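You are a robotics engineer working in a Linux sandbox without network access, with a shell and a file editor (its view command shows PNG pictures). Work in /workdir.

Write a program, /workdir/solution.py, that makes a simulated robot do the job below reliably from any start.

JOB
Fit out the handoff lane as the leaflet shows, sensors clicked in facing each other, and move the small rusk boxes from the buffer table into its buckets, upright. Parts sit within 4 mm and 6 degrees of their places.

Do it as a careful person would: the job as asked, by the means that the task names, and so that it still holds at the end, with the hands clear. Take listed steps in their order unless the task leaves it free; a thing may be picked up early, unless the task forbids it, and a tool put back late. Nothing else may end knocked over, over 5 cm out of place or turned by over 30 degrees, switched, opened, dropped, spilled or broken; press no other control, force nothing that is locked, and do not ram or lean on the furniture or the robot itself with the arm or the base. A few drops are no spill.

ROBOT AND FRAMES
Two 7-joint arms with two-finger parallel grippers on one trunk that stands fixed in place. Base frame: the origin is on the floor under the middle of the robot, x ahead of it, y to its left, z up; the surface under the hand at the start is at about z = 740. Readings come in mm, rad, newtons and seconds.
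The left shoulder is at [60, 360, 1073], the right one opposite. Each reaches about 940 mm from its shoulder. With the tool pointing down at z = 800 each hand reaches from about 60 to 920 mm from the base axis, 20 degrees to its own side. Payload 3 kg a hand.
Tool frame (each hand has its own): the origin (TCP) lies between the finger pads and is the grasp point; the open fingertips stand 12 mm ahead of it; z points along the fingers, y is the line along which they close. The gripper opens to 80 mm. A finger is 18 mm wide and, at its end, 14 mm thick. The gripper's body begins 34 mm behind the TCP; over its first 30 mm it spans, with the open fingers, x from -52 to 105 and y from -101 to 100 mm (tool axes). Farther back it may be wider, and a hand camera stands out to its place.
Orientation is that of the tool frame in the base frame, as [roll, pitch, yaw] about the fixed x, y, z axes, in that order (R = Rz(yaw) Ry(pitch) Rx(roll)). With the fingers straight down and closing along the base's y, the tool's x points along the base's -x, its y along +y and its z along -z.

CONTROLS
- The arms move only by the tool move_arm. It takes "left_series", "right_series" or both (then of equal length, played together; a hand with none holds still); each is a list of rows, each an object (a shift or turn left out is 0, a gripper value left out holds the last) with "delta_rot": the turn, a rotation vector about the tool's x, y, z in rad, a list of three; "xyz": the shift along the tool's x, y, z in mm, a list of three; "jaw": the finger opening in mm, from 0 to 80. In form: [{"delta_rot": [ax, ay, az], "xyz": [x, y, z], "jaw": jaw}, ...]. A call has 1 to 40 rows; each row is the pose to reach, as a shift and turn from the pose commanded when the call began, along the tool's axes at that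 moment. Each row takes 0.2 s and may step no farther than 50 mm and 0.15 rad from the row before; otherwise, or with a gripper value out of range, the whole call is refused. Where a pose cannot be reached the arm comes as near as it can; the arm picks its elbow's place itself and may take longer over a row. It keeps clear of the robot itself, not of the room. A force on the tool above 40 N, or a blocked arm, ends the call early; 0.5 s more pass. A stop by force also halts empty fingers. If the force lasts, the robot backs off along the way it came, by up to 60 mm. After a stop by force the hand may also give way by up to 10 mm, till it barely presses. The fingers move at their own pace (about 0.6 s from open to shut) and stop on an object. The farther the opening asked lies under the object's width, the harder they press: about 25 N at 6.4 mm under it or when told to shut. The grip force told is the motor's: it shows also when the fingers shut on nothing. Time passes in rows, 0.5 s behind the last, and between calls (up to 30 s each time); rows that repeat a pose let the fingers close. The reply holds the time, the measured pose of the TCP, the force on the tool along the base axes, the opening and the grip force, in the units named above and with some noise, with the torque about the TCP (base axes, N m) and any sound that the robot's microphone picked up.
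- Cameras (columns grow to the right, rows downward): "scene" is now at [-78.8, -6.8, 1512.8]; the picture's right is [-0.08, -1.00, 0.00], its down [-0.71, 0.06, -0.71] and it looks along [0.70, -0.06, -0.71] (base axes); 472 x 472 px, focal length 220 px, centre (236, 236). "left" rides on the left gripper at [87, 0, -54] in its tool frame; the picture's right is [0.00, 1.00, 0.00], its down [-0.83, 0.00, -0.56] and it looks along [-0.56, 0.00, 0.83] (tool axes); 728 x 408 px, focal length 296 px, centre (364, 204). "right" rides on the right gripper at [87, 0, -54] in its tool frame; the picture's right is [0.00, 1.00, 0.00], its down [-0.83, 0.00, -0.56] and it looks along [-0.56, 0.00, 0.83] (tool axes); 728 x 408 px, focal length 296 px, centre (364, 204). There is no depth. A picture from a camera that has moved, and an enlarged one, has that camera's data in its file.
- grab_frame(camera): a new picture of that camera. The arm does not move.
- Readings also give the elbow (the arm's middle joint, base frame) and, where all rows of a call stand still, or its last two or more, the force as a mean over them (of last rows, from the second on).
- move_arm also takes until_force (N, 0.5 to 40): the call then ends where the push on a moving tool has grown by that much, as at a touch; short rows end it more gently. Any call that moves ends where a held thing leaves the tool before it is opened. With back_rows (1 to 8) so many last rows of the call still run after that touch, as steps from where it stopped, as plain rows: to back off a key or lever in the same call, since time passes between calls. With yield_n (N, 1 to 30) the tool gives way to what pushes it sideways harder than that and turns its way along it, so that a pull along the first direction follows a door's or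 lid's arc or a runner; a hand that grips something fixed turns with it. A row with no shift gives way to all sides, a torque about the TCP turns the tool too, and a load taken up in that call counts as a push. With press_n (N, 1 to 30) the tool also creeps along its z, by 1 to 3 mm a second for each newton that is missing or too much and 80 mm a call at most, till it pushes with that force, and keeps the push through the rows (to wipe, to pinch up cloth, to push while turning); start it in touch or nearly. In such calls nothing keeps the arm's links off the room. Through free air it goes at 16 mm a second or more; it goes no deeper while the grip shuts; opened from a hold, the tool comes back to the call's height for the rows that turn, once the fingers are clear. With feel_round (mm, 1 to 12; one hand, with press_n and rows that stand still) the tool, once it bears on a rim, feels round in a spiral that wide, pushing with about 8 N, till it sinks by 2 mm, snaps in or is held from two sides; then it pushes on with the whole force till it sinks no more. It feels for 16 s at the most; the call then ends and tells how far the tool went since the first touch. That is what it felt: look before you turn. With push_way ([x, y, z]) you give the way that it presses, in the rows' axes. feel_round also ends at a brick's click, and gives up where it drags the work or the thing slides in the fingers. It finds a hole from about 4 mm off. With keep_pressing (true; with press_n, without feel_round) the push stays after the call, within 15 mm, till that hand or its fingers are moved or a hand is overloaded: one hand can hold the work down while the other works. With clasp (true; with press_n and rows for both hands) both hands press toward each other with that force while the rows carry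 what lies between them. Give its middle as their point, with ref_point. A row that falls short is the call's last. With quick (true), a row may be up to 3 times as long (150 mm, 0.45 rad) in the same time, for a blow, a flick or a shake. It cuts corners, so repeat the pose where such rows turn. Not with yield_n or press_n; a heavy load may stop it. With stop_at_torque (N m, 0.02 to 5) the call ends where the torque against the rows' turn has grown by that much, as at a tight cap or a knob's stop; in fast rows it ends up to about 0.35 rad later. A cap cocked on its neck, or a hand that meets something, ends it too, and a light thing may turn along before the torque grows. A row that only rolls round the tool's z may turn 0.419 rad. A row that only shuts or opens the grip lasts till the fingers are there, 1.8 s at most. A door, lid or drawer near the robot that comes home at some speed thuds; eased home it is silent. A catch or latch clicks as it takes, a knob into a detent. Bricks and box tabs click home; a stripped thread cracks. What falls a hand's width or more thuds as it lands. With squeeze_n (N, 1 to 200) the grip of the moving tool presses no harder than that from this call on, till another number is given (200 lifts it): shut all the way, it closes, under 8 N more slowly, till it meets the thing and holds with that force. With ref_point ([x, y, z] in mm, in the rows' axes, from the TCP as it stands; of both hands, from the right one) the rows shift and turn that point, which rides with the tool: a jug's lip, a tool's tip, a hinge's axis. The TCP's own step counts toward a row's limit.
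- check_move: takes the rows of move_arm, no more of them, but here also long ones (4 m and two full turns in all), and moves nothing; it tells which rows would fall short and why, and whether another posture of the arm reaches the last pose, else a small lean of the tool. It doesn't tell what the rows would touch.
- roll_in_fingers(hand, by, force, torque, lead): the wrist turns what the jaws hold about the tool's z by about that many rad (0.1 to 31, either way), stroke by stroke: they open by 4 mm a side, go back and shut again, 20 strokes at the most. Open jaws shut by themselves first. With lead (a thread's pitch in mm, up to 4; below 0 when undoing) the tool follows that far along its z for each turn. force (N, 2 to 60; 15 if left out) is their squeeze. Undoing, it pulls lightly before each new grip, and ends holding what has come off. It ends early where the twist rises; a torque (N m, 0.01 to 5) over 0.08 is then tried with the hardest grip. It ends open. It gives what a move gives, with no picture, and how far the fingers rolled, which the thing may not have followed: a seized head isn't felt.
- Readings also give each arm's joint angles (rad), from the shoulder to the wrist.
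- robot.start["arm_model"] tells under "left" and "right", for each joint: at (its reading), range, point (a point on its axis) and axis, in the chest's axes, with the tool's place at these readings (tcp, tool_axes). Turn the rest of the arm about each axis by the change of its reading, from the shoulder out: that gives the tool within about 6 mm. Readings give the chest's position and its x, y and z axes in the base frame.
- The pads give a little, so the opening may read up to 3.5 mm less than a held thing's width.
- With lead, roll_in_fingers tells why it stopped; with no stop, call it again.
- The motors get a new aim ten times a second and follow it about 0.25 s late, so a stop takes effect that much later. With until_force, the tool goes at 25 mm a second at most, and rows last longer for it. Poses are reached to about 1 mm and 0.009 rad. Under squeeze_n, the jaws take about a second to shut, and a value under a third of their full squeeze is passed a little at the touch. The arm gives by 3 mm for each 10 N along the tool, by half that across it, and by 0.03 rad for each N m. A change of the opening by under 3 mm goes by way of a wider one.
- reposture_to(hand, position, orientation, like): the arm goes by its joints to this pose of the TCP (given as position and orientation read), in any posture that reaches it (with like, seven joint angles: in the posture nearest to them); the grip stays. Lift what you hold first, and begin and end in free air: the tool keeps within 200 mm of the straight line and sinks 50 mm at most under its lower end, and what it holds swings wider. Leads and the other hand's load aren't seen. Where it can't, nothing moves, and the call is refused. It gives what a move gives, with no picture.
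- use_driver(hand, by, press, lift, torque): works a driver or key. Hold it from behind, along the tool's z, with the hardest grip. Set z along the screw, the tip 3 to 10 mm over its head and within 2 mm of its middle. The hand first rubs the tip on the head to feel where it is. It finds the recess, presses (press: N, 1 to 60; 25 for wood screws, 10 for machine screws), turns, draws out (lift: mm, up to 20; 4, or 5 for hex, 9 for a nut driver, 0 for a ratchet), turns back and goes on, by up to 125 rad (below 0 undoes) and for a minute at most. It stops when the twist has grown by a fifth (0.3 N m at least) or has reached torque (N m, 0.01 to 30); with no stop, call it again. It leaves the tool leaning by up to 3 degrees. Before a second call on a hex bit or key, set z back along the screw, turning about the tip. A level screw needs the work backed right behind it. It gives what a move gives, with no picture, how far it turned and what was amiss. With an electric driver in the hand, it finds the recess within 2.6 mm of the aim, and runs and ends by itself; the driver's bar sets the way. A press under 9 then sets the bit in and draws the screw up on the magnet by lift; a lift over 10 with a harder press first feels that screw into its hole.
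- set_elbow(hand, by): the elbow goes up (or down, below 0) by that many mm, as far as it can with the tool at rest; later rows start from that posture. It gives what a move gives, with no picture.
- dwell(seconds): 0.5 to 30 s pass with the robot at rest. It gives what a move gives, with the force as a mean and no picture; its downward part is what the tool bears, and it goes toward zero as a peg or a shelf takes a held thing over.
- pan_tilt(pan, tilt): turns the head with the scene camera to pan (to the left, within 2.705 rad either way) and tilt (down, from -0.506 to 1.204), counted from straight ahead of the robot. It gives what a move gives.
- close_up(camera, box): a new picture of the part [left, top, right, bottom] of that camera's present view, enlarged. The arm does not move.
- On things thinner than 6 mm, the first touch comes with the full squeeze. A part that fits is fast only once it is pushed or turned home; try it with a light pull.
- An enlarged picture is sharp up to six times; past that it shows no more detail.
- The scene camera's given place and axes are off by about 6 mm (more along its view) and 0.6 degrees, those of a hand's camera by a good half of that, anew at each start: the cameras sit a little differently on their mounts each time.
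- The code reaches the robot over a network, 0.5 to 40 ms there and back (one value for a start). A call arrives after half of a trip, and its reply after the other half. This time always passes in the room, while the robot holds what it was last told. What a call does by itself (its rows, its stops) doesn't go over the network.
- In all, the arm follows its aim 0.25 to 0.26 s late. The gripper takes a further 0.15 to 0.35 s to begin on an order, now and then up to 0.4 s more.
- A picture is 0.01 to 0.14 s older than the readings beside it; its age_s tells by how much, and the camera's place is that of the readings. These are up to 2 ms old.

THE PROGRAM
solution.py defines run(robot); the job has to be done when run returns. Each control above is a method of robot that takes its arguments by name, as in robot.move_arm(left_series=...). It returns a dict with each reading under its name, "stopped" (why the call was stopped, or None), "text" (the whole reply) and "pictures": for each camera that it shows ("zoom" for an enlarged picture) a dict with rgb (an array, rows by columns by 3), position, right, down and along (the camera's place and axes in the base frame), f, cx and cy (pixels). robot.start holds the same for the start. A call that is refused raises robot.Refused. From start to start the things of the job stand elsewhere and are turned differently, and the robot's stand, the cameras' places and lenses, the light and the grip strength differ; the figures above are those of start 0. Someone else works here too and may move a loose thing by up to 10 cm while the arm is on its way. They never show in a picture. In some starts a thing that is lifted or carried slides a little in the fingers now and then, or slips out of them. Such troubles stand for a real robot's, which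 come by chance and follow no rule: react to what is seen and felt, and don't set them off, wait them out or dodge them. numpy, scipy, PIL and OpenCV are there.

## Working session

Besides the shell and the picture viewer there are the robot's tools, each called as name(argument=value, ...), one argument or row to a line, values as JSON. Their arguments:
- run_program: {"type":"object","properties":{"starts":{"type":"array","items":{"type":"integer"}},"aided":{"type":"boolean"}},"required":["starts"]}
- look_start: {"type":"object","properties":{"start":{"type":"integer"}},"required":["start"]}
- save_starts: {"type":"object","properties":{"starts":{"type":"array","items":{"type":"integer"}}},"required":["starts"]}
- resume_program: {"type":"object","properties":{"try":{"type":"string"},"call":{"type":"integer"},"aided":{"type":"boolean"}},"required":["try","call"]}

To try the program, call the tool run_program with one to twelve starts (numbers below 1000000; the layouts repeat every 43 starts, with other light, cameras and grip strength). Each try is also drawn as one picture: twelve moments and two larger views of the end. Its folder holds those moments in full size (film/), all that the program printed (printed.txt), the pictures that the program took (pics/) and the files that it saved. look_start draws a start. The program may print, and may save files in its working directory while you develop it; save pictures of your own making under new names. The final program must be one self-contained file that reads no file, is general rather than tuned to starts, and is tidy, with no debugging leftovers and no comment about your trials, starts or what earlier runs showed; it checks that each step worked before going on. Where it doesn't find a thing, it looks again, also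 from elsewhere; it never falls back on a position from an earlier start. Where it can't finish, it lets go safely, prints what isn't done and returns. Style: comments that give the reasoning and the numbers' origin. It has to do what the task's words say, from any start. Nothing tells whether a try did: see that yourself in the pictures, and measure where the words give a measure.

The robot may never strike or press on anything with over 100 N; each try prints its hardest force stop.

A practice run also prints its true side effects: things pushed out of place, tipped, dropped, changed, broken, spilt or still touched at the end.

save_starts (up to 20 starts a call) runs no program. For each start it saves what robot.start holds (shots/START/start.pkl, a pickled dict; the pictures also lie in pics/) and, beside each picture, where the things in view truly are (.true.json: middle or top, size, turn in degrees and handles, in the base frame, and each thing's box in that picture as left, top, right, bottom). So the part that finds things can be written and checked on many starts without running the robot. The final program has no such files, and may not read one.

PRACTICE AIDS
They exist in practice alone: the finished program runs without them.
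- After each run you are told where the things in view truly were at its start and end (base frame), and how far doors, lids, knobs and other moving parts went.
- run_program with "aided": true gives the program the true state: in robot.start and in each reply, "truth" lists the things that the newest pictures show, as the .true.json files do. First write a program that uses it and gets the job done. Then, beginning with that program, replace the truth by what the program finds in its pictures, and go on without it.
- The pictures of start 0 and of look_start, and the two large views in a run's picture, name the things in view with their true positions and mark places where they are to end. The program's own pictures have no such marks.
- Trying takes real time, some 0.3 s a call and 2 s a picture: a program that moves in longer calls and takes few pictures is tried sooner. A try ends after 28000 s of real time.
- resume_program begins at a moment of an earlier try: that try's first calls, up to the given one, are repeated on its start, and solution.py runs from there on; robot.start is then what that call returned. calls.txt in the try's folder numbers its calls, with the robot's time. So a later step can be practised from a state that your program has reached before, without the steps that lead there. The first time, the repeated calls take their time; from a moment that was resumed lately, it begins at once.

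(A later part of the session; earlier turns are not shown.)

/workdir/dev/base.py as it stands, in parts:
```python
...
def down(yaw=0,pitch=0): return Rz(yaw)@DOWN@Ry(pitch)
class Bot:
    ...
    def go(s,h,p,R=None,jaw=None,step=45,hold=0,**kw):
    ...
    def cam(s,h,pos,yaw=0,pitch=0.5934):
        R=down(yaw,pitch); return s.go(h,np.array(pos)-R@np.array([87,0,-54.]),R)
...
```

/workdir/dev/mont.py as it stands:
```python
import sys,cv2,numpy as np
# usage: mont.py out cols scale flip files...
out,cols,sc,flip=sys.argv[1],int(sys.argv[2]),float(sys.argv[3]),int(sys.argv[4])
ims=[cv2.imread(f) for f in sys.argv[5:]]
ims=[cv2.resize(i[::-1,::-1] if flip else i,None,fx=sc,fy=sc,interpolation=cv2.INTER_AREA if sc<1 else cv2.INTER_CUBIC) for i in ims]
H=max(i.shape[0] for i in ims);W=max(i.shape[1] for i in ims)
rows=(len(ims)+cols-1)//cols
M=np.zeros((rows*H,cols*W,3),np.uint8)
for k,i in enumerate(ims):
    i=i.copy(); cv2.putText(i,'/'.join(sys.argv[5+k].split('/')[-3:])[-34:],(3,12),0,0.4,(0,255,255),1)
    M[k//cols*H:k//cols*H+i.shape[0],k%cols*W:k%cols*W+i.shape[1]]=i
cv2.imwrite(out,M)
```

run_program(
  starts=[0],
)

```text
start 0: the program ran to its end; ended at 32 s after 40 calls; force stops 0; side effects: none; picture: runs/005_start0/film.png
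truly, at the start (base frame, mm): lane bucket middle [649.0, -264.0, 756.0], turned 75.0 degrees; lane bucket middle [464.0, -180.0, 756.0], turned 56.0 degrees; lane bucket middle [563.0, -510.0, 756.0], turned -156.0 degrees; lane bucket middle [840.0, -252.0, 756.0], turned 95.0 degrees; guide rail middle [622.0, -387.0, 750.0], turned -93.0 degrees; guide rail middle [645.0, -430.0, 750.0], turned -89.0 degrees; small rusk box middle [782.0, 330.0, 817.0], turned -91.0 degrees; small rusk box middle [532.0, 396.0, 817.0], turned 149.0 degrees; small rusk box middle [609.0, 384.0, 817.0], turned -96.0 degrees; small rusk box middle [631.0, 233.0, 817.0], turned 43.0 degrees; small rusk box middle [776.0, 397.0, 817.0], turned -91.0 degrees; small rusk box middle [707.0, 245.0, 817.0], turned -92.0 degrees; small rusk box middle [628.0, 309.0, 817.0], turned -93.0 degrees; small rusk box middle [706.0, 322.0, 817.0], turned 42.0 degrees; small rusk box middle [538.0, 295.0, 817.0], turned -67.0 degrees; small rusk box middle [706.0, 392.0, 817.0], turned -87.0 degrees
truly, at the end (base frame, mm): lane bucket middle [649.0, -264.0, 756.0], turned 75.0 degrees; lane bucket middle [464.0, -180.0, 756.0], turned 56.0 degrees; lane bucket middle [563.0, -510.0, 756.0], turned -156.0 degrees; lane bucket middle [840.0, -252.0, 756.0], turned 95.0 degrees; guide rail middle [622.0, -387.0, 750.0], turned -93.0 degrees; guide rail middle [645.0, -430.0, 750.0], turned -89.0 degrees; small rusk box middle [782.0, 330.0, 817.0], turned -91.0 degrees; small rusk box middle [532.0, 396.0, 817.0], turned 149.0 degrees; small rusk box middle [609.0, 384.0, 817.0], turned -96.0 degrees; small rusk box middle [631.0, 233.0, 817.0], turned 43.0 degrees; small rusk box middle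 [776.0, 397.0, 817.0], turned -91.0 degrees; small rusk box middle [707.0, 245.0, 817.0], turned -92.0 degrees; small rusk box middle [628.0, 309.0, 817.0], turned -93.0 degrees; small rusk box middle [706.0, 322.0, 817.0], turned 42.0 degrees; small rusk box middle [538.0, 295.0, 817.0], turned -67.0 degrees; small rusk box middle [706.0, 392.0, 817.0], turned -87.0 degrees
short 5.469823980725137 ['right hand out of reach, approached as far as the arm can: row 3 (row 3: the arm is stretched; short by 5.0 mm and 0.035 rad)']
short 3.4799425282610277 []
```

```bash
cd /workdir; d=$(ls -d runs/*|tail -1); cat $d/printed.txt; python3 dev/mont.py /tmp/m1.png 3 0.72 1 $d/v?.png;  python3 dev/mont.py /tmp/m2.png 3 0.72 1 $d/v?z.png
```

```text
short 5.469823980725137 ['right hand out of reach, approached as far as the arm can: row 3 (row 3: the arm is stretched; short by 5.0 mm and 0.035 rad)']
short 3.4799425282610277 []
```

View /tmp/m1.png

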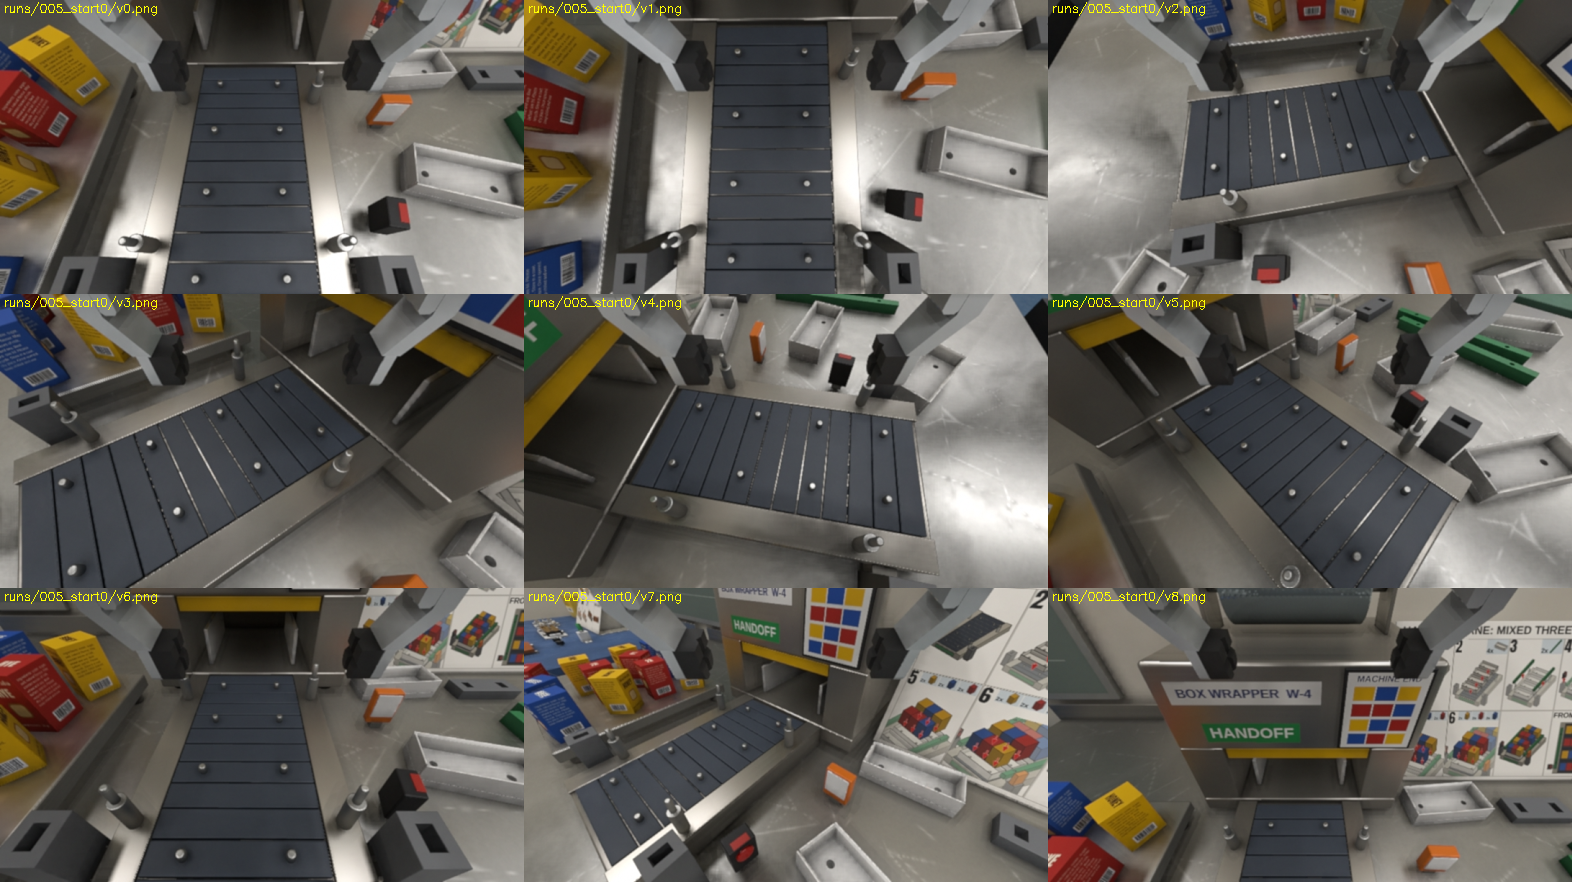

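View /tmp/m2.png

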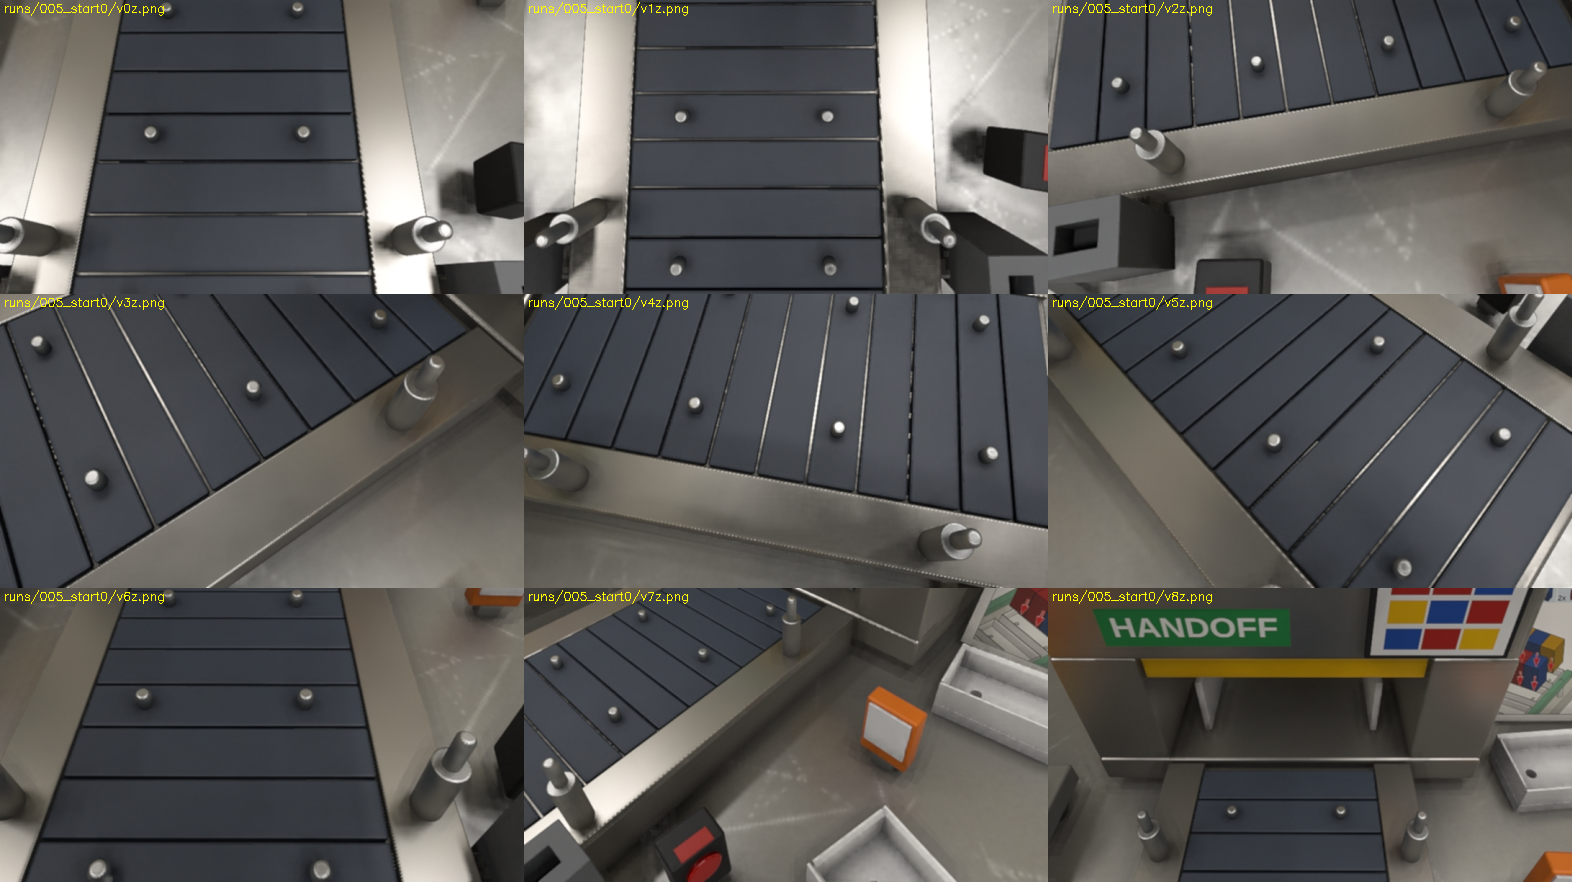

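```bash
cd /workdir; cat > dev/geo.py <<'EOF'
import numpy as np, cv2, pickle
from scipy.spatial.transform import Rotation as Rot
from scipy.optimize import least_squares
class Cam:
    def __init__(s,p,corr=None):
        if isinstance(p,str): p=pickle.load(open(p,'rb'))
        s.p=p; s.rgb=p['rgb']; s.f=p['f']; s.c=np.array([p['cx'],p['cy']])
        R=np.array([p['right'],p['down'],p['along']],float).T
        u,_,vt=np.linalg.svd(R); s.R0=u@vt; s.t0=np.array(p['position'],float)
        s.set(np.zeros(6) if corr is None else corr)
    def set(s,c):
        s.R=s.R0@Rot.from_rotvec(c[3:6]).as_matrix(); s.t=s.t0+s.R0@c[:3]
    def proj(s,P):
        q=(np.asarray(P,float)-s.t)@s.R
        return q[...,:2]/q[...,2:]*s.f+s.c-0.5
    def ray(s,uv):
        uv=np.asarray(uv,float); d=np.concatenate([(uv+0.5-s.c)/s.f,np.ones(uv.shape[:-1]+(1,))],-1)
        return d@s.R.T
    def onz(s,uv,z):
        d=s.ray(uv); return s.t+d*((z-s.t[2])/d[...,2:])
    def rect(s,z,x0,x1,y0,y1,k=2):
        xs=np.arange(x1,x0,-1/k); ys=np.arange(y1,y0,-1/k)
        X,Y=np.meshgrid(xs,ys,indexing='ij')
        uv=s.proj(np.stack([X,Y,np.full_like(X,z)],-1)).astype(np.float32)
        return cv2.remap(s.rgb,uv[...,0],uv[...,1],cv2.INTER_CUBIC)
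def tri(cams,uvs):
    A=np.zeros((3,3));b=np.zeros(3)
    for c,uv in zip(cams,uvs):
        d=c.ray(uv);d/=np.linalg.norm(d);M=np.eye(3)-np.outer(d,d);A+=M;b+=M@c.t
    P=np.linalg.solve(A,b)
    return P,[round(float(np.linalg.norm(c.proj(P)-uv)),1) for c,uv in zip(cams,uvs)]
EOF
python3 - <<'EOF'
import sys; sys.path.insert(0,'dev')
from geo import *
d='runs/005_start0/'
c=Cam(d+'v1.pkl'); print({k:v for k,v in c.p.items() if k not in('rgb','reading')}); print({k:v for k,v in Cam(d+'v1z.pkl').p.items() if k not in('rgb','reading')})
for k in range(9):
    c=Cam(d+f'v{k}.pkl'); r=c.p['reading']
    R=Rot.from_euler('xyz',r['right_orientation']).as_matrix()
    print((R.T@(c.t-r['right_position'])).round(2), Rot.from_matrix(R.T@c.R).as_rotvec().round(4))
ims=[Cam(d+f'v{k}.pkl').rect(778,490,870,-160,120,1.4)[...,::-1] for k in range(8)]
cv2.imwrite('/tmp/m1.png',np.vstack([np.hstack(ims[:4]),np.hstack(ims[4:])]))
EOF
```

```text
{'position': array([ 630.2,  -19.2, 1016.8]), 'right': array([9.0e-04, 1.0e+00, 3.4e-03]), 'down': array([ 0.9904, -0.0014,  0.1384]), 'along': array([ 0.1384,  0.0032, -0.9904]), 'f': 295.6, 'cx': 364.0, 'cy': 204.0, 'age_s': 0.024}
{'position': array([ 630.2,  -19.2, 1016.8]), 'right': array([9.0e-04, 1.0e+00, 3.4e-03]), 'down': array([ 0.9904, -0.0015,  0.1384]), 'along': array([ 0.1384,  0.0032, -0.9904]), 'f': 591.2, 'cx': 364.0, 'cy': 348.0, 'age_s': 0.027}Traceback (most recent call last):
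  File "<stdin>", line 7, in <module>
KeyError: 'right_orientation'
```

View /tmp/m1.png

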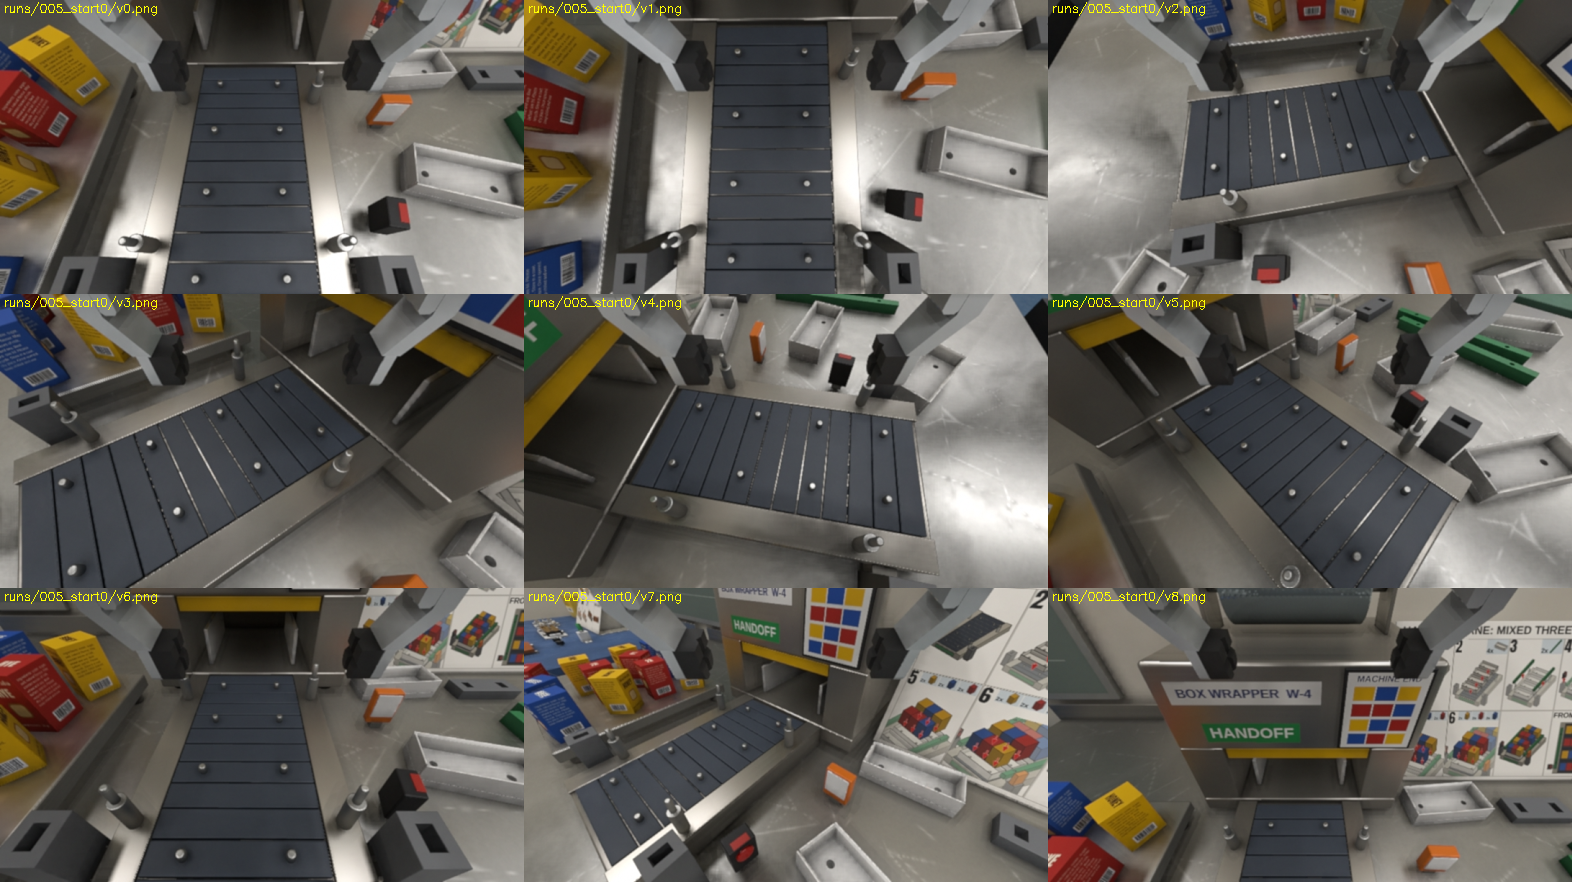

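```bash
cd /workdir; python3 - <<'EOF'
import sys; sys.path.insert(0,'dev')
from geo import *
d='runs/005_start0/'
print(Cam(d+'v1.pkl').p['reading'])
for i in range(12):
  s=pickle.load(open(f'shots/{i}/start.pkl','rb'))
  for h in('left','right'):
    c=Cam(s['pictures'][h])
    R=Rot.from_euler('xyz',s[h+'_orientation']).as_matrix()
    print(i,h,(R.T@(c.t-s[h+'_position'])).round(2), (R.T@c.R)[:,2].round(4),(R.T@c.R)[:,0].round(4))
ims=[Cam(d+f'v{k}.pkl').rect(778,490,870,-160,120,1.4)[...,::-1] for k in range(8)]
cv2.imwrite('/tmp/m1.png',np.vstack([np.hstack(ims[:4]),np.hstack(ims[4:])]))
# fingers across starts
ims=[pickle.load(open(f'shots/{i}/start.pkl','rb'))['pictures']['right']['rgb'][260:408,150:580,::-1] for i in range(12)]
cv2.imwrite('/tmp/m2.png',np.vstack([np.hstack(ims[i:i+3]) for i in range(0,12,3)]))
EOF
```

```text
{'stopped': None, 'text': 'taken', 'taken': ''}
0 left [ 86.5  -0.4 -54.9] [-0.5617  0.0021  0.8274] [ 0.0013  1.     -0.0016]
0 right [ 87.2    1.37 -53.  ] [-0.5618  0.0009  0.8273] [ 1.1e-03  1.0e+00 -3.0e-04]
1 left [ 87.2    0.23 -54.7 ] [-0.561   0.0012  0.8278] [ 1.3e-03  1.0e+00 -6.0e-04]
1 right [ 85.5   0.6 -53. ] [-0.5612  0.0012  0.8277] [ 3.0e-04  1.0e+00 -1.2e-03]
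2 left [ 86.1   -0.42 -54.5 ] [-5.627e-01 -8.000e-04  8.266e-01] [2.0e-04 1.0e+00 1.2e-03]
2 right [ 8.79e+01  2.00e-02 -5.31e+01] [-0.5627  0.001   0.8267] [ 1.6e-03  1.0e+00 -1.0e-04]
3 left [ 86.2   -0.67 -54.6 ] [-0.5627  0.0021  0.8266] [ 0.0013  1.     -0.0016]
3 right [ 87.9   0.  -53. ] [-0.5624  0.0015  0.8268] [-1.0e-04  1.0e+00 -1.9e-03]
4 left [ 86.3   0.5 -54.7] [-5.624e-01  1.000e-04  8.268e-01] [ 1.e-04  1.e+00 -1.e-04]
4 right [ 86.1   -1.33 -53.1 ] [-0.563   0.      0.8265] [8.e-04 1.e+00 5.e-04]
5 left [ 8.61e+01  4.00e-02 -5.47e+01] [-0.5623  0.001   0.8269] [ 4.e-04  1.e+00 -9.e-04]
5 right [ 87.8   -0.58 -52.8 ] [-0.5628  0.0012  0.8266] [-1.0e-04  1.0e+00 -1.5e-03]
6 left [ 86.3   -0.38 -54.5 ] [-0.5629  0.001   0.8265] [ 7.e-04  1.e+00 -8.e-04]
6 right [ 87.9    0.13 -52.8 ] [-5.628e-01  6.000e-04  8.266e-01] [ 1.e-04  1.e+00 -6.e-04]
7 left [ 87.2   -0.23 -54.5 ] [-0.5622  0.0021  0.827 ] [ 2.6e-03  1.0e+00 -7.0e-04]
7 right [ 86.5    0.99 -52.9 ] [-0.5622  0.002   0.827 ] [ 2.3e-03  1.0e+00 -9.0e-04]
8 left [ 87.1   -0.18 -54.6 ] [-5.631e-01  6.000e-04  8.264e-01] [-1.e-04  1.e+00 -7.e-04]
8 right [ 85.6   0.9 -53.1] [-5.632e-01 -2.000e-04  8.263e-01] [7.e-04 1.e+00 7.e-04]
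9 left [ 87.3   -0.83 -54.4 ] [-0.5621  0.0012  0.8271] [ 3.0e-04  1.0e+00 -1.2e-03]
9 right [ 87.2    1.03 -52.7 ] [-0.5617  0.0019  0.8273] [ 3.0e-04  1.0e+00 -2.1e-03]
10 left [ 86.9   0.2 -54.7] [-5.628e-01  7.000e-04  8.266e-01] [ 0.e+00  1.e+00 -9.e-04]
10 right [ 85.3    0.56 -53.1 ] [-5.629e-01 -1.000e-04  8.265e-01] [-2.e-04  1.e+00 -0.e+00]
11 left [ 87.     0.23 -54.4 ] [-0.5632  0.0011  0.8263] [ 9.e-04  1.e+00 -7.e-04]
11 right [ 8.56e+01 -2.00e-02 -5.30e+01] [-5.628e-01  4.000e-04  8.266e-01] [1.4e-03 1.0e+00 5.0e-04]
```

View /tmp/m1.png

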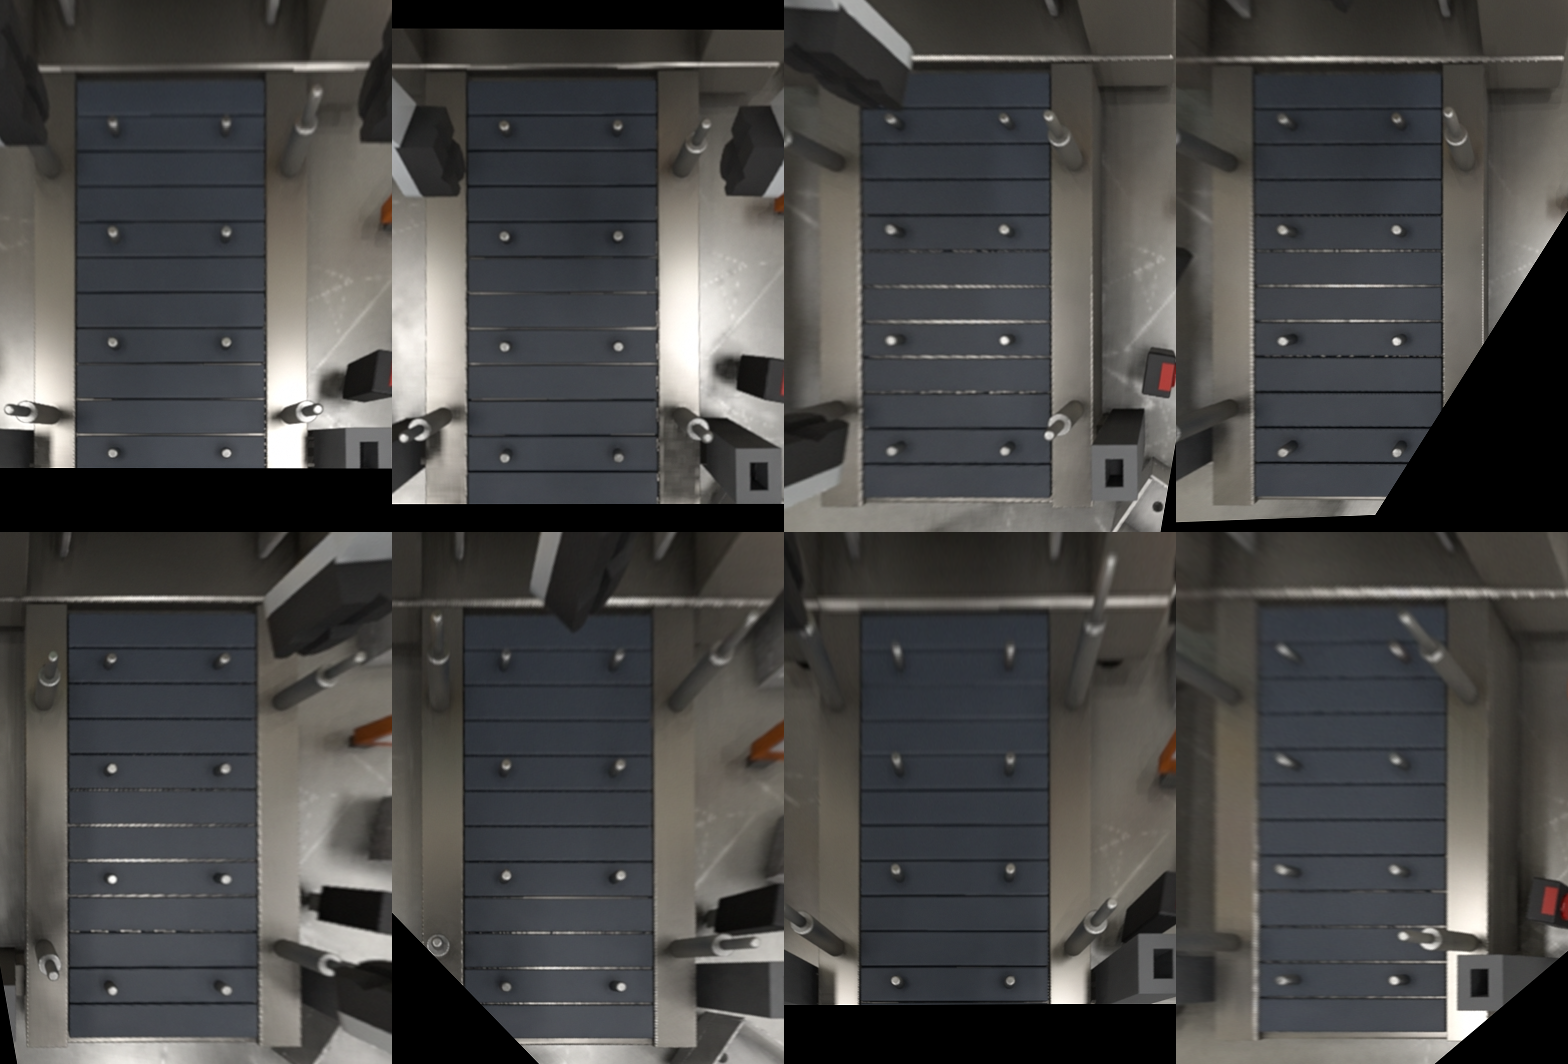

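View /tmp/m2.png

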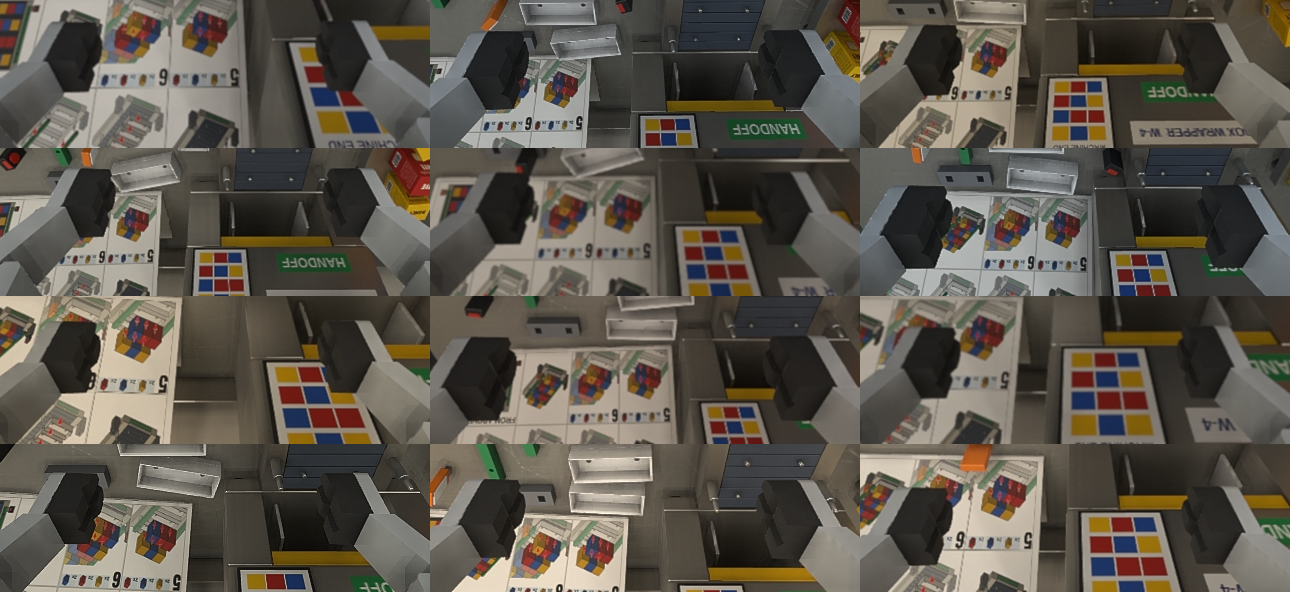

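```bash
cd /workdir; cat > dev/ba0.py <<'EOF'
import sys; sys.path.insert(0,'dev')
from geo import *
d='runs/005_start0/'
cams=[Cam(d+f'v{k}{z}.pkl') for k in range(9) for z in('','z')]
S=np.array([[x,y,778.] for x in(546,624,703,781) for y in(-1,-81)])
def find(c,P):
    k=8;r=6
    g=c.rect(P[2],P[0]-r,P[0]+r,P[1]-r,P[1]+r,k).astype(float).mean(2)
    if g.min()<5: return None
    g=cv2.GaussianBlur(g,(0,0),3)
    i,j=np.unravel_index(cv2.GaussianBlur(g,(0,0),8).argmax(),g.shape)
    bg=np.median(g)
    if g[i,j]-bg<35 or bg>90: return None
    m=np.clip(g-(bg+0.6*(g[i,j]-bg)),0,0.2*(g[i,j]-bg))
    I,J=np.mgrid[:g.shape[0],:g.shape[1]]
    m*=np.hypot(I-i,J-j)<4*k
    i,j=(m*I).sum()/m.sum(),(m*J).sum()/m.sum()
    return c.proj([P[0]+r-i/k,P[1]+r-j/k,P[2]])
x=np.zeros(6)
for it in range(3):
    obs=[(a,b,find(c,P)) for a,c in enumerate(cams) for b,P in enumerate(S)]
    obs=[o for o in obs if o[2] is not None]
    def res(v):
        for c in cams:c.set(v[:6])
        P=v[6:].reshape(-1,3)
        return np.concatenate([(cams[a].proj(P[b])-uv)*np.linalg.norm(P[b]-cams[a].t)/cams[a].f for a,b,uv in obs])
    r=least_squares(res,np.r_[x,S.ravel()],loss='soft_l1',f_scale=0.2,x_scale='jac')
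    x=r.x[:6];S=r.x[6:].reshape(-1,3);e=res(r.x).reshape(-1,2)
    print(len(obs),x.round(4),np.median(np.hypot(*e.T)))
print(S.round(2))
for a in range(len(cams)): print(a,np.round([e[i] for i,o in enumerate(obs) if o[0]==a],1).tolist())
np.save('/tmp/corr0.npy',x)
EOF
python3 dev/ba0.py
```

```text
3 [-3.39940e+00 -4.25880e+00  4.55854e+01 -2.54000e-02  4.64000e-02
  1.04000e-01] 1.4185254091811773e-08
16 [ 2.058900e+00 -1.929470e+01  1.716654e+02 -7.110000e-02 -3.430000e-02
 -4.607000e-01] 0.038015325827553764
21 [ 2.82140e+00 -1.43707e+01  1.77817e+02 -4.32000e-02 -3.41000e-02
 -4.86100e-01] 1.782885216594398
[[ 611.62   44.26  822.  ]
 [ 629.52  -63.44  779.2 ]
 [ 638.02  -24.79  739.42]
 [ 652.74 -180.55  890.43]
 [ 616.09    9.43  846.33]
 [ 712.59   16.39  693.61]
 [ 710.69   12.94  770.5 ]
 [ 729.34  -24.63  769.56]]
0 [[-1.7, 0.1], [-3.0, -1.8]]
1 []
2 []
3 []
4 [[-6.7, -0.1], [3.2, 0.1], [0.1, 3.4], [-0.1, -0.5]]
5 []
6 [[-0.3, -0.0], [0.4, -0.8], [6.2, 4.2]]
7 [[-0.3, 0.1], [6.3, 4.3]]
8 [[0.1, 0.1], [-0.0, -0.1], [3.3, 0.1], [0.4, -0.0]]
9 []
10 [[-0.2, -0.1]]
11 []
12 [[-8.8, -0.0], [-3.0, 0.0]]
13 []
14 [[-0.1, -0.0], [5.0, -1.5]]
15 [[0.2, 1.8]]
16 []
17 []
```

```bash
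cd /workdir; sed -i 's/for y in(-1,-81)/for y in(39,-41)/' dev/ba0.py; python3 dev/ba0.py
```

```text
101 [ 1.5592e+00  8.9190e-01 -4.9289e+00 -7.4000e-03  3.8000e-03  2.0000e-03] 0.29423378905837616
102 [ 1.7588e+00  9.4420e-01 -4.9555e+00 -7.2000e-03  3.2000e-03  1.5000e-03] 0.24401863569732943
102 [ 1.7586e+00  9.4070e-01 -4.9495e+00 -7.2000e-03  3.2000e-03  1.5000e-03] 0.2415411210876614
[[546.62  41.36 787.06]
 [546.9  -38.62 787.24]
 [624.52  41.54 787.08]
 [624.65 -38.51 787.24]
 [702.07  41.45 786.55]
 [702.19 -38.55 786.57]
 [779.69  41.42 786.68]
 [779.81 -38.51 786.58]]
0 [[0.0, -0.0], [0.1, 0.1], [0.1, 0.1], [0.0, 0.2], [0.0, 0.4], [0.3, 0.4], [0.1, 0.2], [0.2, 0.2]]
1 [[0.2, -0.1], [0.1, 0.0], [0.1, 0.3], [0.2, 0.4]]
2 [[0.1, 0.1], [0.2, -0.1], [0.1, 0.1], [0.1, 0.0], [-0.0, -0.0], [0.0, 0.0], [-0.1, 0.1], [0.2, 0.2]]
3 [[0.1, 0.1], [0.1, 0.2], [0.0, 0.1], [0.1, 0.1]]
4 [[-0.1, -0.3], [-0.1, -0.1], [0.1, -0.4], [0.1, -0.2], [0.4, -0.8], [0.3, -0.5], [0.1, -0.1], [0.1, 0.0]]
5 [[-0.0, 0.1], [0.2, -0.1], [0.5, -0.5], [0.0, 0.1]]
6 [[-0.2, -0.1], [-0.0, -0.2], [-0.0, -0.3], [-0.1, -0.2], [0.0, -0.8], [0.1, -0.7], [-0.0, -0.2], [-0.1, -0.1]]
7 [[-0.1, -0.2], [-0.1, -0.2], [0.1, -0.6], [-0.5, -0.1]]
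8 [[-0.4, -0.1], [-0.2, 0.1], [-0.5, -0.0], [-0.2, 0.1], [-0.8, -0.0], [-0.3, -0.0], [0.4, 0.2], [-0.1, 0.5]]
9 [[-0.3, 0.0], [-0.1, 0.1], [-0.5, -0.1], [-0.9, -0.1], [0.2, 0.4]]
10 [[-0.2, -0.1], [-0.1, -0.1], [-0.1, -0.3], [-0.1, -0.2], [0.2, 0.1], [0.2, -0.1], [0.2, -0.1], [-0.2, -0.2]]
11 [[-0.1, -0.2], [-0.2, -0.3], [-0.1, -0.3], [0.2, 0.0]]
12 [[-0.3, 0.1], [0.0, 0.6], [-0.1, 0.9], [0.1, 1.1], [0.0, 0.4], [0.0, 0.4], [0.1, 0.1], [0.1, 0.0]]
13 [[-0.0, 0.7], [0.1, 1.2], [0.1, 0.2], [0.1, 0.3]]
14 [[0.0, 1.0], [-0.1, 0.0], [-0.1, 0.2], [-0.2, 0.4], [-0.2, -0.1], [-0.2, 0.1], [0.3, -0.5], [-0.0, 0.0]]
15 [[-0.1, 0.7], [0.1, -0.1], [0.0, -0.1], [-0.2, 0.1], [0.1, -0.2]]
16 [[0.2, -0.3], [0.1, -0.0]]
17 [[-0.1, -0.2], [-0.1, -0.0]]
```

```bash
cd /workdir; cat >> dev/base.py <<'EOF'
def box(p,c,w):
    d=np.array(c)-p['position']; z=d@p['along']
    u=p['cx']+p['f']*(d@p['right'])/z; v=p['cy']+p['f']*(d@p['down'])/z
    H,W=p['rgb'].shape[:2]; h=w*H/W
    if not(0<u<W and 0<v<H): return None
    l=np.clip(u-w/2,0,W-w); t=np.clip(v-h/2,0,H-h)
    return [int(l),int(t),int(l+w),int(t+h)]
def S(b,h,name,bx=None):
    o=b.r.grab_frame(camera=h) if bx is None else b.r.close_up(camera=h,box=bx)
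    p=dict(o['pictures'][h if bx is None else 'zoom'])
    p['reading']={k:v for k,v in b.last.items() if k not in('pictures','truth')}
    p['cmd']=b.cmd.get(h)
    pickle.dump(p,open(name+'.pkl','wb')); cv2.imwrite(name+'.png',p['rgb'][...,::-1]); return p
EOF
cat dev/base.py > solution.py; cat >> solution.py <<'EOF'
import time
def run(robot):
    b=Bot(robot)
    b.go('left',[450,450,1080],down())
    T=dict(sl=[546,125,830],sr=[546,-120,830],pl=[573,86,830],pr=[573,-84,830],ql=[755,86,830],qr=[755,-84,830],eye=[595,-165,775],ref=[755,-195,775],st=[624,1,785],bk=[649,-264,760])
    k=0
    for pos,yaw,pit,ts in [([500,0,1020],0,0.2,'sl sr pl pr st'),([620,0,1020],0,0.4,'sl sr ql qr eye ref bk st'),([600,-200,1000],1.57,0.1,'sl sr pl pr qr eye ref st'),([600,-60,1020],1.57,0.45,'sl pl ql st'),([600,100,1000],-1.57,0.1,'sr pr qr eye ref st bk'),([450,-150,980],0.5,-0.1,'sl sr pl pr ql qr eye ref bk'),([680,-250,1000],2.0,0.2,'eye sr pr')]:
        b.cam('right',pos,yaw,pit)
        b.go('right',b.cmd['right'][0],hold=1)
        t=time.time()
        p=S(b,'right','v%d'%k)
        for n in ts.split():
            bx=box(p,T[n],260 if n in('st','bk') else 130)
            if bx: S(b,'right','v%d%s'%(k,n),bx)
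        print(k,time.time()-t)
        k+=1
    b.cam('right',[560,-400,1100],0,0)
    b.cam('right',[640,-380,1020],0,0.3);S(b,'right','r0')
    b.cam('right',[640,-220,1020],-1.57,0.1);S(b,'right','r1')
    b.cam('right',[560,-400,1100],0,0)
    k=0
    for pos,yaw,pit in [([560,0,1020],0,0.1),([600,-120,1020],1.57,0.1),([600,150,1020],-1.57,0.1),([600,300,1100],0,0.3),([450,300,1000],0,-0.1),([650,500,1080],-1.57,0.1),([450,-50,1050],0,-0.35),([650,250,1100],-0.8,-0.3)]:
        b.cam('left',pos,yaw,pit)
        b.go('left',b.cmd['left'][0],hold=1)
        p=S(b,'left','l%d'%k); S(b,'left','l%dz'%k,[182,60,546,264]); k+=1
EOF
```

```text
(no output)
```

run_program(
  starts=[0],
)

```text
start 0: the program ran to its end; ended at 77 s after 103 calls; force stops 0; side effects: none; picture: runs/006_start0/film.png
truly, at the start (base frame, mm): lane bucket middle [649.0, -264.0, 756.0], turned 75.0 degrees; lane bucket middle [464.0, -180.0, 756.0], turned 56.0 degrees; lane bucket middle [563.0, -510.0, 756.0], turned -156.0 degrees; lane bucket middle [840.0, -252.0, 756.0], turned 95.0 degrees; guide rail middle [622.0, -387.0, 750.0], turned -93.0 degrees; guide rail middle [645.0, -430.0, 750.0], turned -89.0 degrees; small rusk box middle [782.0, 330.0, 817.0], turned -91.0 degrees; small rusk box middle [532.0, 396.0, 817.0], turned 149.0 degrees; small rusk box middle [609.0, 384.0, 817.0], turned -96.0 degrees; small rusk box middle [631.0, 233.0, 817.0], turned 43.0 degrees; small rusk box middle [776.0, 397.0, 817.0], turned -91.0 degrees; small rusk box middle [707.0, 245.0, 817.0], turned -92.0 degrees; small rusk box middle [628.0, 309.0, 817.0], turned -93.0 degrees; small rusk box middle [706.0, 322.0, 817.0], turned 42.0 degrees; small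 rusk box middle [538.0, 295.0, 817.0], turned -67.0 degrees; small rusk box middle [706.0, 392.0, 817.0], turned -87.0 degrees
truly, at the end (base frame, mm): lane bucket middle [649.0, -264.0, 756.0], turned 75.0 degrees; lane bucket middle [464.0, -180.0, 756.0], turned 56.0 degrees; lane bucket middle [563.0, -510.0, 756.0], turned -156.0 degrees; lane bucket middle [840.0, -252.0, 756.0], turned 95.0 degrees; guide rail middle [622.0, -387.0, 750.0], turned -93.0 degrees; guide rail middle [645.0, -430.0, 750.0], turned -89.0 degrees; small rusk box middle [782.0, 330.0, 817.0], turned -91.0 degrees; small rusk box middle [532.0, 396.0, 817.0], turned 149.0 degrees; small rusk box middle [609.0, 384.0, 817.0], turned -96.0 degrees; small rusk box middle [631.0, 233.0, 817.0], turned 43.0 degrees; small rusk box middle [776.0, 397.0, 817.0], turned -91.0 degrees; small rusk box middle [707.0, 245.0, 817.0], turned -92.0 degrees; small rusk box middle [628.0, 309.0, 817.0], turned -93.0 degrees; small rusk box middle [706.0, 322.0, 817.0], turned 42.0 degrees; small rusk box middle [538.0, 295.0, 817.0], turned -67.0 degrees; small rusk box middle [706.0, 392.0, 817.0], turned -87.0 degrees
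0 5.617452383041382
1 7.576412677764893
2 8.399756669998169
3 3.9245409965515137
4 7.588000535964966
5 9.255144357681274
6 4.2659547328948975
```

```bash
cd /workdir; d=$(ls -d runs/*|tail -1); cat $d/printed.txt; python3 - <<EOF
import sys,glob; sys.path.insert(0,'dev')
from geo import *
for f in sorted(glob.glob('$d/??.pkl')):
    c=Cam(f); r=c.p['reading']; h='left' if '/l' in f else 'right'
    R=Rot.from_euler('xyz',r[h+'_orientation']).as_matrix()
    pc,Rc=c.p['cmd']
    Rm=R.T@c.R
    print(f[-6:],'mount',(R.T@(c.t-r[h+'_position'])).round(2), Rm[:,2].round(4),'base diff',(c.t-r[h+'_position']-R@[86.6,0,-53.9]).round(2),'track',(r[h+'_position']-pc).round(1),Rot.from_matrix(R@Rc.T).as_rotvec().round(4))
EOF
ls $d
```

```text
0 5.617452383041382
1 7.576412677764893
2 8.399756669998169
3 3.9245409965515137
4 7.588000535964966
5 9.255144357681274
6 4.2659547328948975
l0.pkl mount [ 86.85  -0.62 -54.56] [-0.5621  0.0009  0.8271] base diff [-0.19 -0.62  0.69] track [1.  0.9 0.5] [-0.0006 -0.002  -0.0035]
l1.pkl mount [ 87.35  -0.   -54.84] [-5.626e-01  8.000e-04  8.267e-01] base diff [ 0.   -0.65  1.  ] track [0.2 0.4 0. ] [ 0.001   0.0036 -0.0008]
l2.pkl mount [ 86.33  -0.24 -54.73] [-0.5618 -0.      0.8273] base diff [-0.23 -0.35  0.8 ] track [-0.1  0.1 -0.5] [-0.001   0.0036  0.0028]
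l3.pkl mount [ 87.23  -0.67 -54.8 ] [-0.5614  0.001   0.8275] base diff [-0.34 -0.67  1.05] track [ 0.  -0.1 -0.1] [-0.0034 -0.002  -0.0015]
l4.pkl mount [ 86.57  -0.35 -54.63] [-0.562   0.0009  0.8272] base diff [-0.04 -0.35  0.73] track [ 0.5 -0.6  1.1] [ 0.0036  0.002  -0.0012]
l5.pkl mount [ 86.19   0.25 -54.83] [-0.5618 -0.0018  0.8273] base diff [ 0.25 -0.5   0.88] track [ 0.5  0.4 -0.2] [0.003  0.0016 0.0036]
l6.pkl mount [ 86.42  -0.51 -54.65] [-0.5613  0.0013  0.8276] base diff [-0.09 -0.51  0.76] track [ 0.2 -1.1  0.5] [ 0.0006 -0.004   0.0018]
l7.pkl mount [ 86.29  -0.32 -54.33] [-0.5621  0.      0.827 ] base diff [-0.11 -0.35  0.5 ] track [0.4 0.4 1.2] [0.0025 0.0003 0.0009]
r0.pkl mount [ 87.41   1.24 -52.66] [-0.5619  0.0015  0.8272] base diff [-1.14  1.24 -0.95] track [-0.9  0.1  0.9] [-0.0006 -0.002  -0.0002]
r1.pkl mount [ 87.77  -0.47 -52.55] [-5.625e-01 -5.000e-04  8.268e-01] base diff [-0.47  1.3  -1.22] track [-0.3 -0.7  0.4] [0.003  0.0006 0.0025]
v0.pkl mount [ 87.2    1.2  -53.01] [-0.5613  0.0015  0.8276] base diff [-0.76  1.2  -0.76] track [ 0.3 -0.1 -0.1] [-0.0004 -0.001   0.0017]
v1.pkl mount [ 86.75   1.22 -52.63] [-0.5611  0.0016  0.8278] base diff [-0.63  1.22 -1.11] track [-0.7  0.6 -1. ] [ 0.0015 -0.006  -0.    ]
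v2.pkl mount [ 85.18   0.57 -52.82] [-0.5635  0.0013  0.8261] base diff [-0.58  1.3  -1.22] track [ 0.  -1.3  0.6] [-0.003   0.0036  0.0002]
v3.pkl mount [ 85.2    0.84 -53.13] [-0.563   0.0016  0.8264] base diff [-0.83  0.93 -1.3 ] track [-0.5 -0.2 -0. ] [-0.     -0.0014 -0.0037]
v4.pkl mount [ 87.76  -0.67 -52.72] [-5.622e-01 -7.000e-04  8.270e-01] base diff [-0.67  1.28 -1.06] track [-0.1  0.2  0.7] [ 0.001   0.0016 -0.0004]
v5.pkl mount [ 86.86   1.41 -52.64] [-0.5615  0.0018  0.8275] base diff [-0.79  1.17 -1.28] track [ 0.1  0.5 -0.1] [-0.0031 -0.0017  0.0002]
v6.pkl mount [ 85.07   0.25 -53.11] [-0.5623  0.0011  0.8269] base diff [-0.79  1.12 -1.08] track [-0.3 -0.2 -0.1] [-0.0025  0.0006 -0.0017]
calls.txt
film
film.png
l0.pkl
l0.png
l0z.pkl
l0z.png
l1.pkl
l1.png
l1z.pkl
l1z.png
l2.pkl
l2.png
l2z.pkl
l2z.png
l3.pkl
l3.png
l3z.pkl
l3z.png
l4.pkl
l4.png
l4z.pkl
l4z.png
l5.pkl
l5.png
l5z.pkl
l5z.png
l6.pkl
l6.png
l6z.pkl
l6z.png
l7.pkl
l7.png
l7z.pkl
l7z.png
pics
printed.txt
r0.pkl
r0.png
r1.pkl
r1.png
solution.py
v0.pkl
v0.png
v0pl.pkl
v0pl.png
v0pr.pkl
v0pr.png
v0sl.pkl
v0sl.png
v0sr.pkl
v0sr.png
v0st.pkl
v0st.png
v1.pkl
v1.png
v1bk.pkl
v1bk.png
v1eye.pkl
v1eye.png
v1ql.pkl
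v1ql.png
v1qr.pkl
v1qr.png
v1ref.pkl
v1ref.png
v1sl.pkl
v1sl.png
v1sr.pkl
v1sr.png
v1st.pkl
v1st.png
v2.pkl
v2.png
v2eye.pkl
v2eye.png
v2pl.pkl
v2pl.png
v2pr.pkl
v2pr.png
v2qr.pkl
v2qr.png
v2ref.pkl
v2ref.png
v2sl.pkl
v2sl.png
v2sr.pkl
v2sr.png
v2st.pkl
v2st.png
v3.pkl
v3.png
v3pl.pkl
v3pl.png
v3ql.pkl
v3ql.png
v3st.pkl
v3st.png
v4.pkl
v4.png
v4bk.pkl
v4bk.png
v4eye.pkl
v4eye.png
v4pr.pkl
v4pr.png
v4qr.pkl
v4qr.png
v4ref.pkl
v4ref.png
v4sr.pkl
v4sr.png
v4st.pkl
v4st.png
v5.pkl
v5.png
v5bk.pkl
v5bk.png
v5eye.pkl
v5eye.png
v5pl.pkl
v5pl.png
v5pr.pkl
v5pr.png
v5ql.pkl
v5ql.png
v5qr.pkl
v5qr.png
v5ref.pkl
v5ref.png
v5sl.pkl
v5sl.png
v5sr.pkl
v5sr.png
v6.pkl
v6.png
v6eye.pkl
v6eye.png
v6pr.pkl
v6pr.png
v6sr.pkl
v6sr.png
```

```bash
cd /workdir/runs/006_start0; python3 ../../dev/mont.py /tmp/m1.png 3 0.72 0 v0sl.png v0sr.png v1sr.png v2sl.png v2sr.png v4sr.png v0pl.png v2pr.png v5pr.png v1qr.png v2qr.png v3ql.png; python3 ../../dev/mont.py /tmp/m2.png 3 0.72 0 v1eye.png v2eye.png v4eye.png v5eye.png v6eye.png v1ref.png v2ref.png v4ref.png v5ref.png v1bk.png v4bk.png v5bk.png;  python3 ../../dev/mont.py /tmp/m3.png 3 0.72 1 l?.png r?.png l6z.png l3z.png
```

```text
(no output)
```

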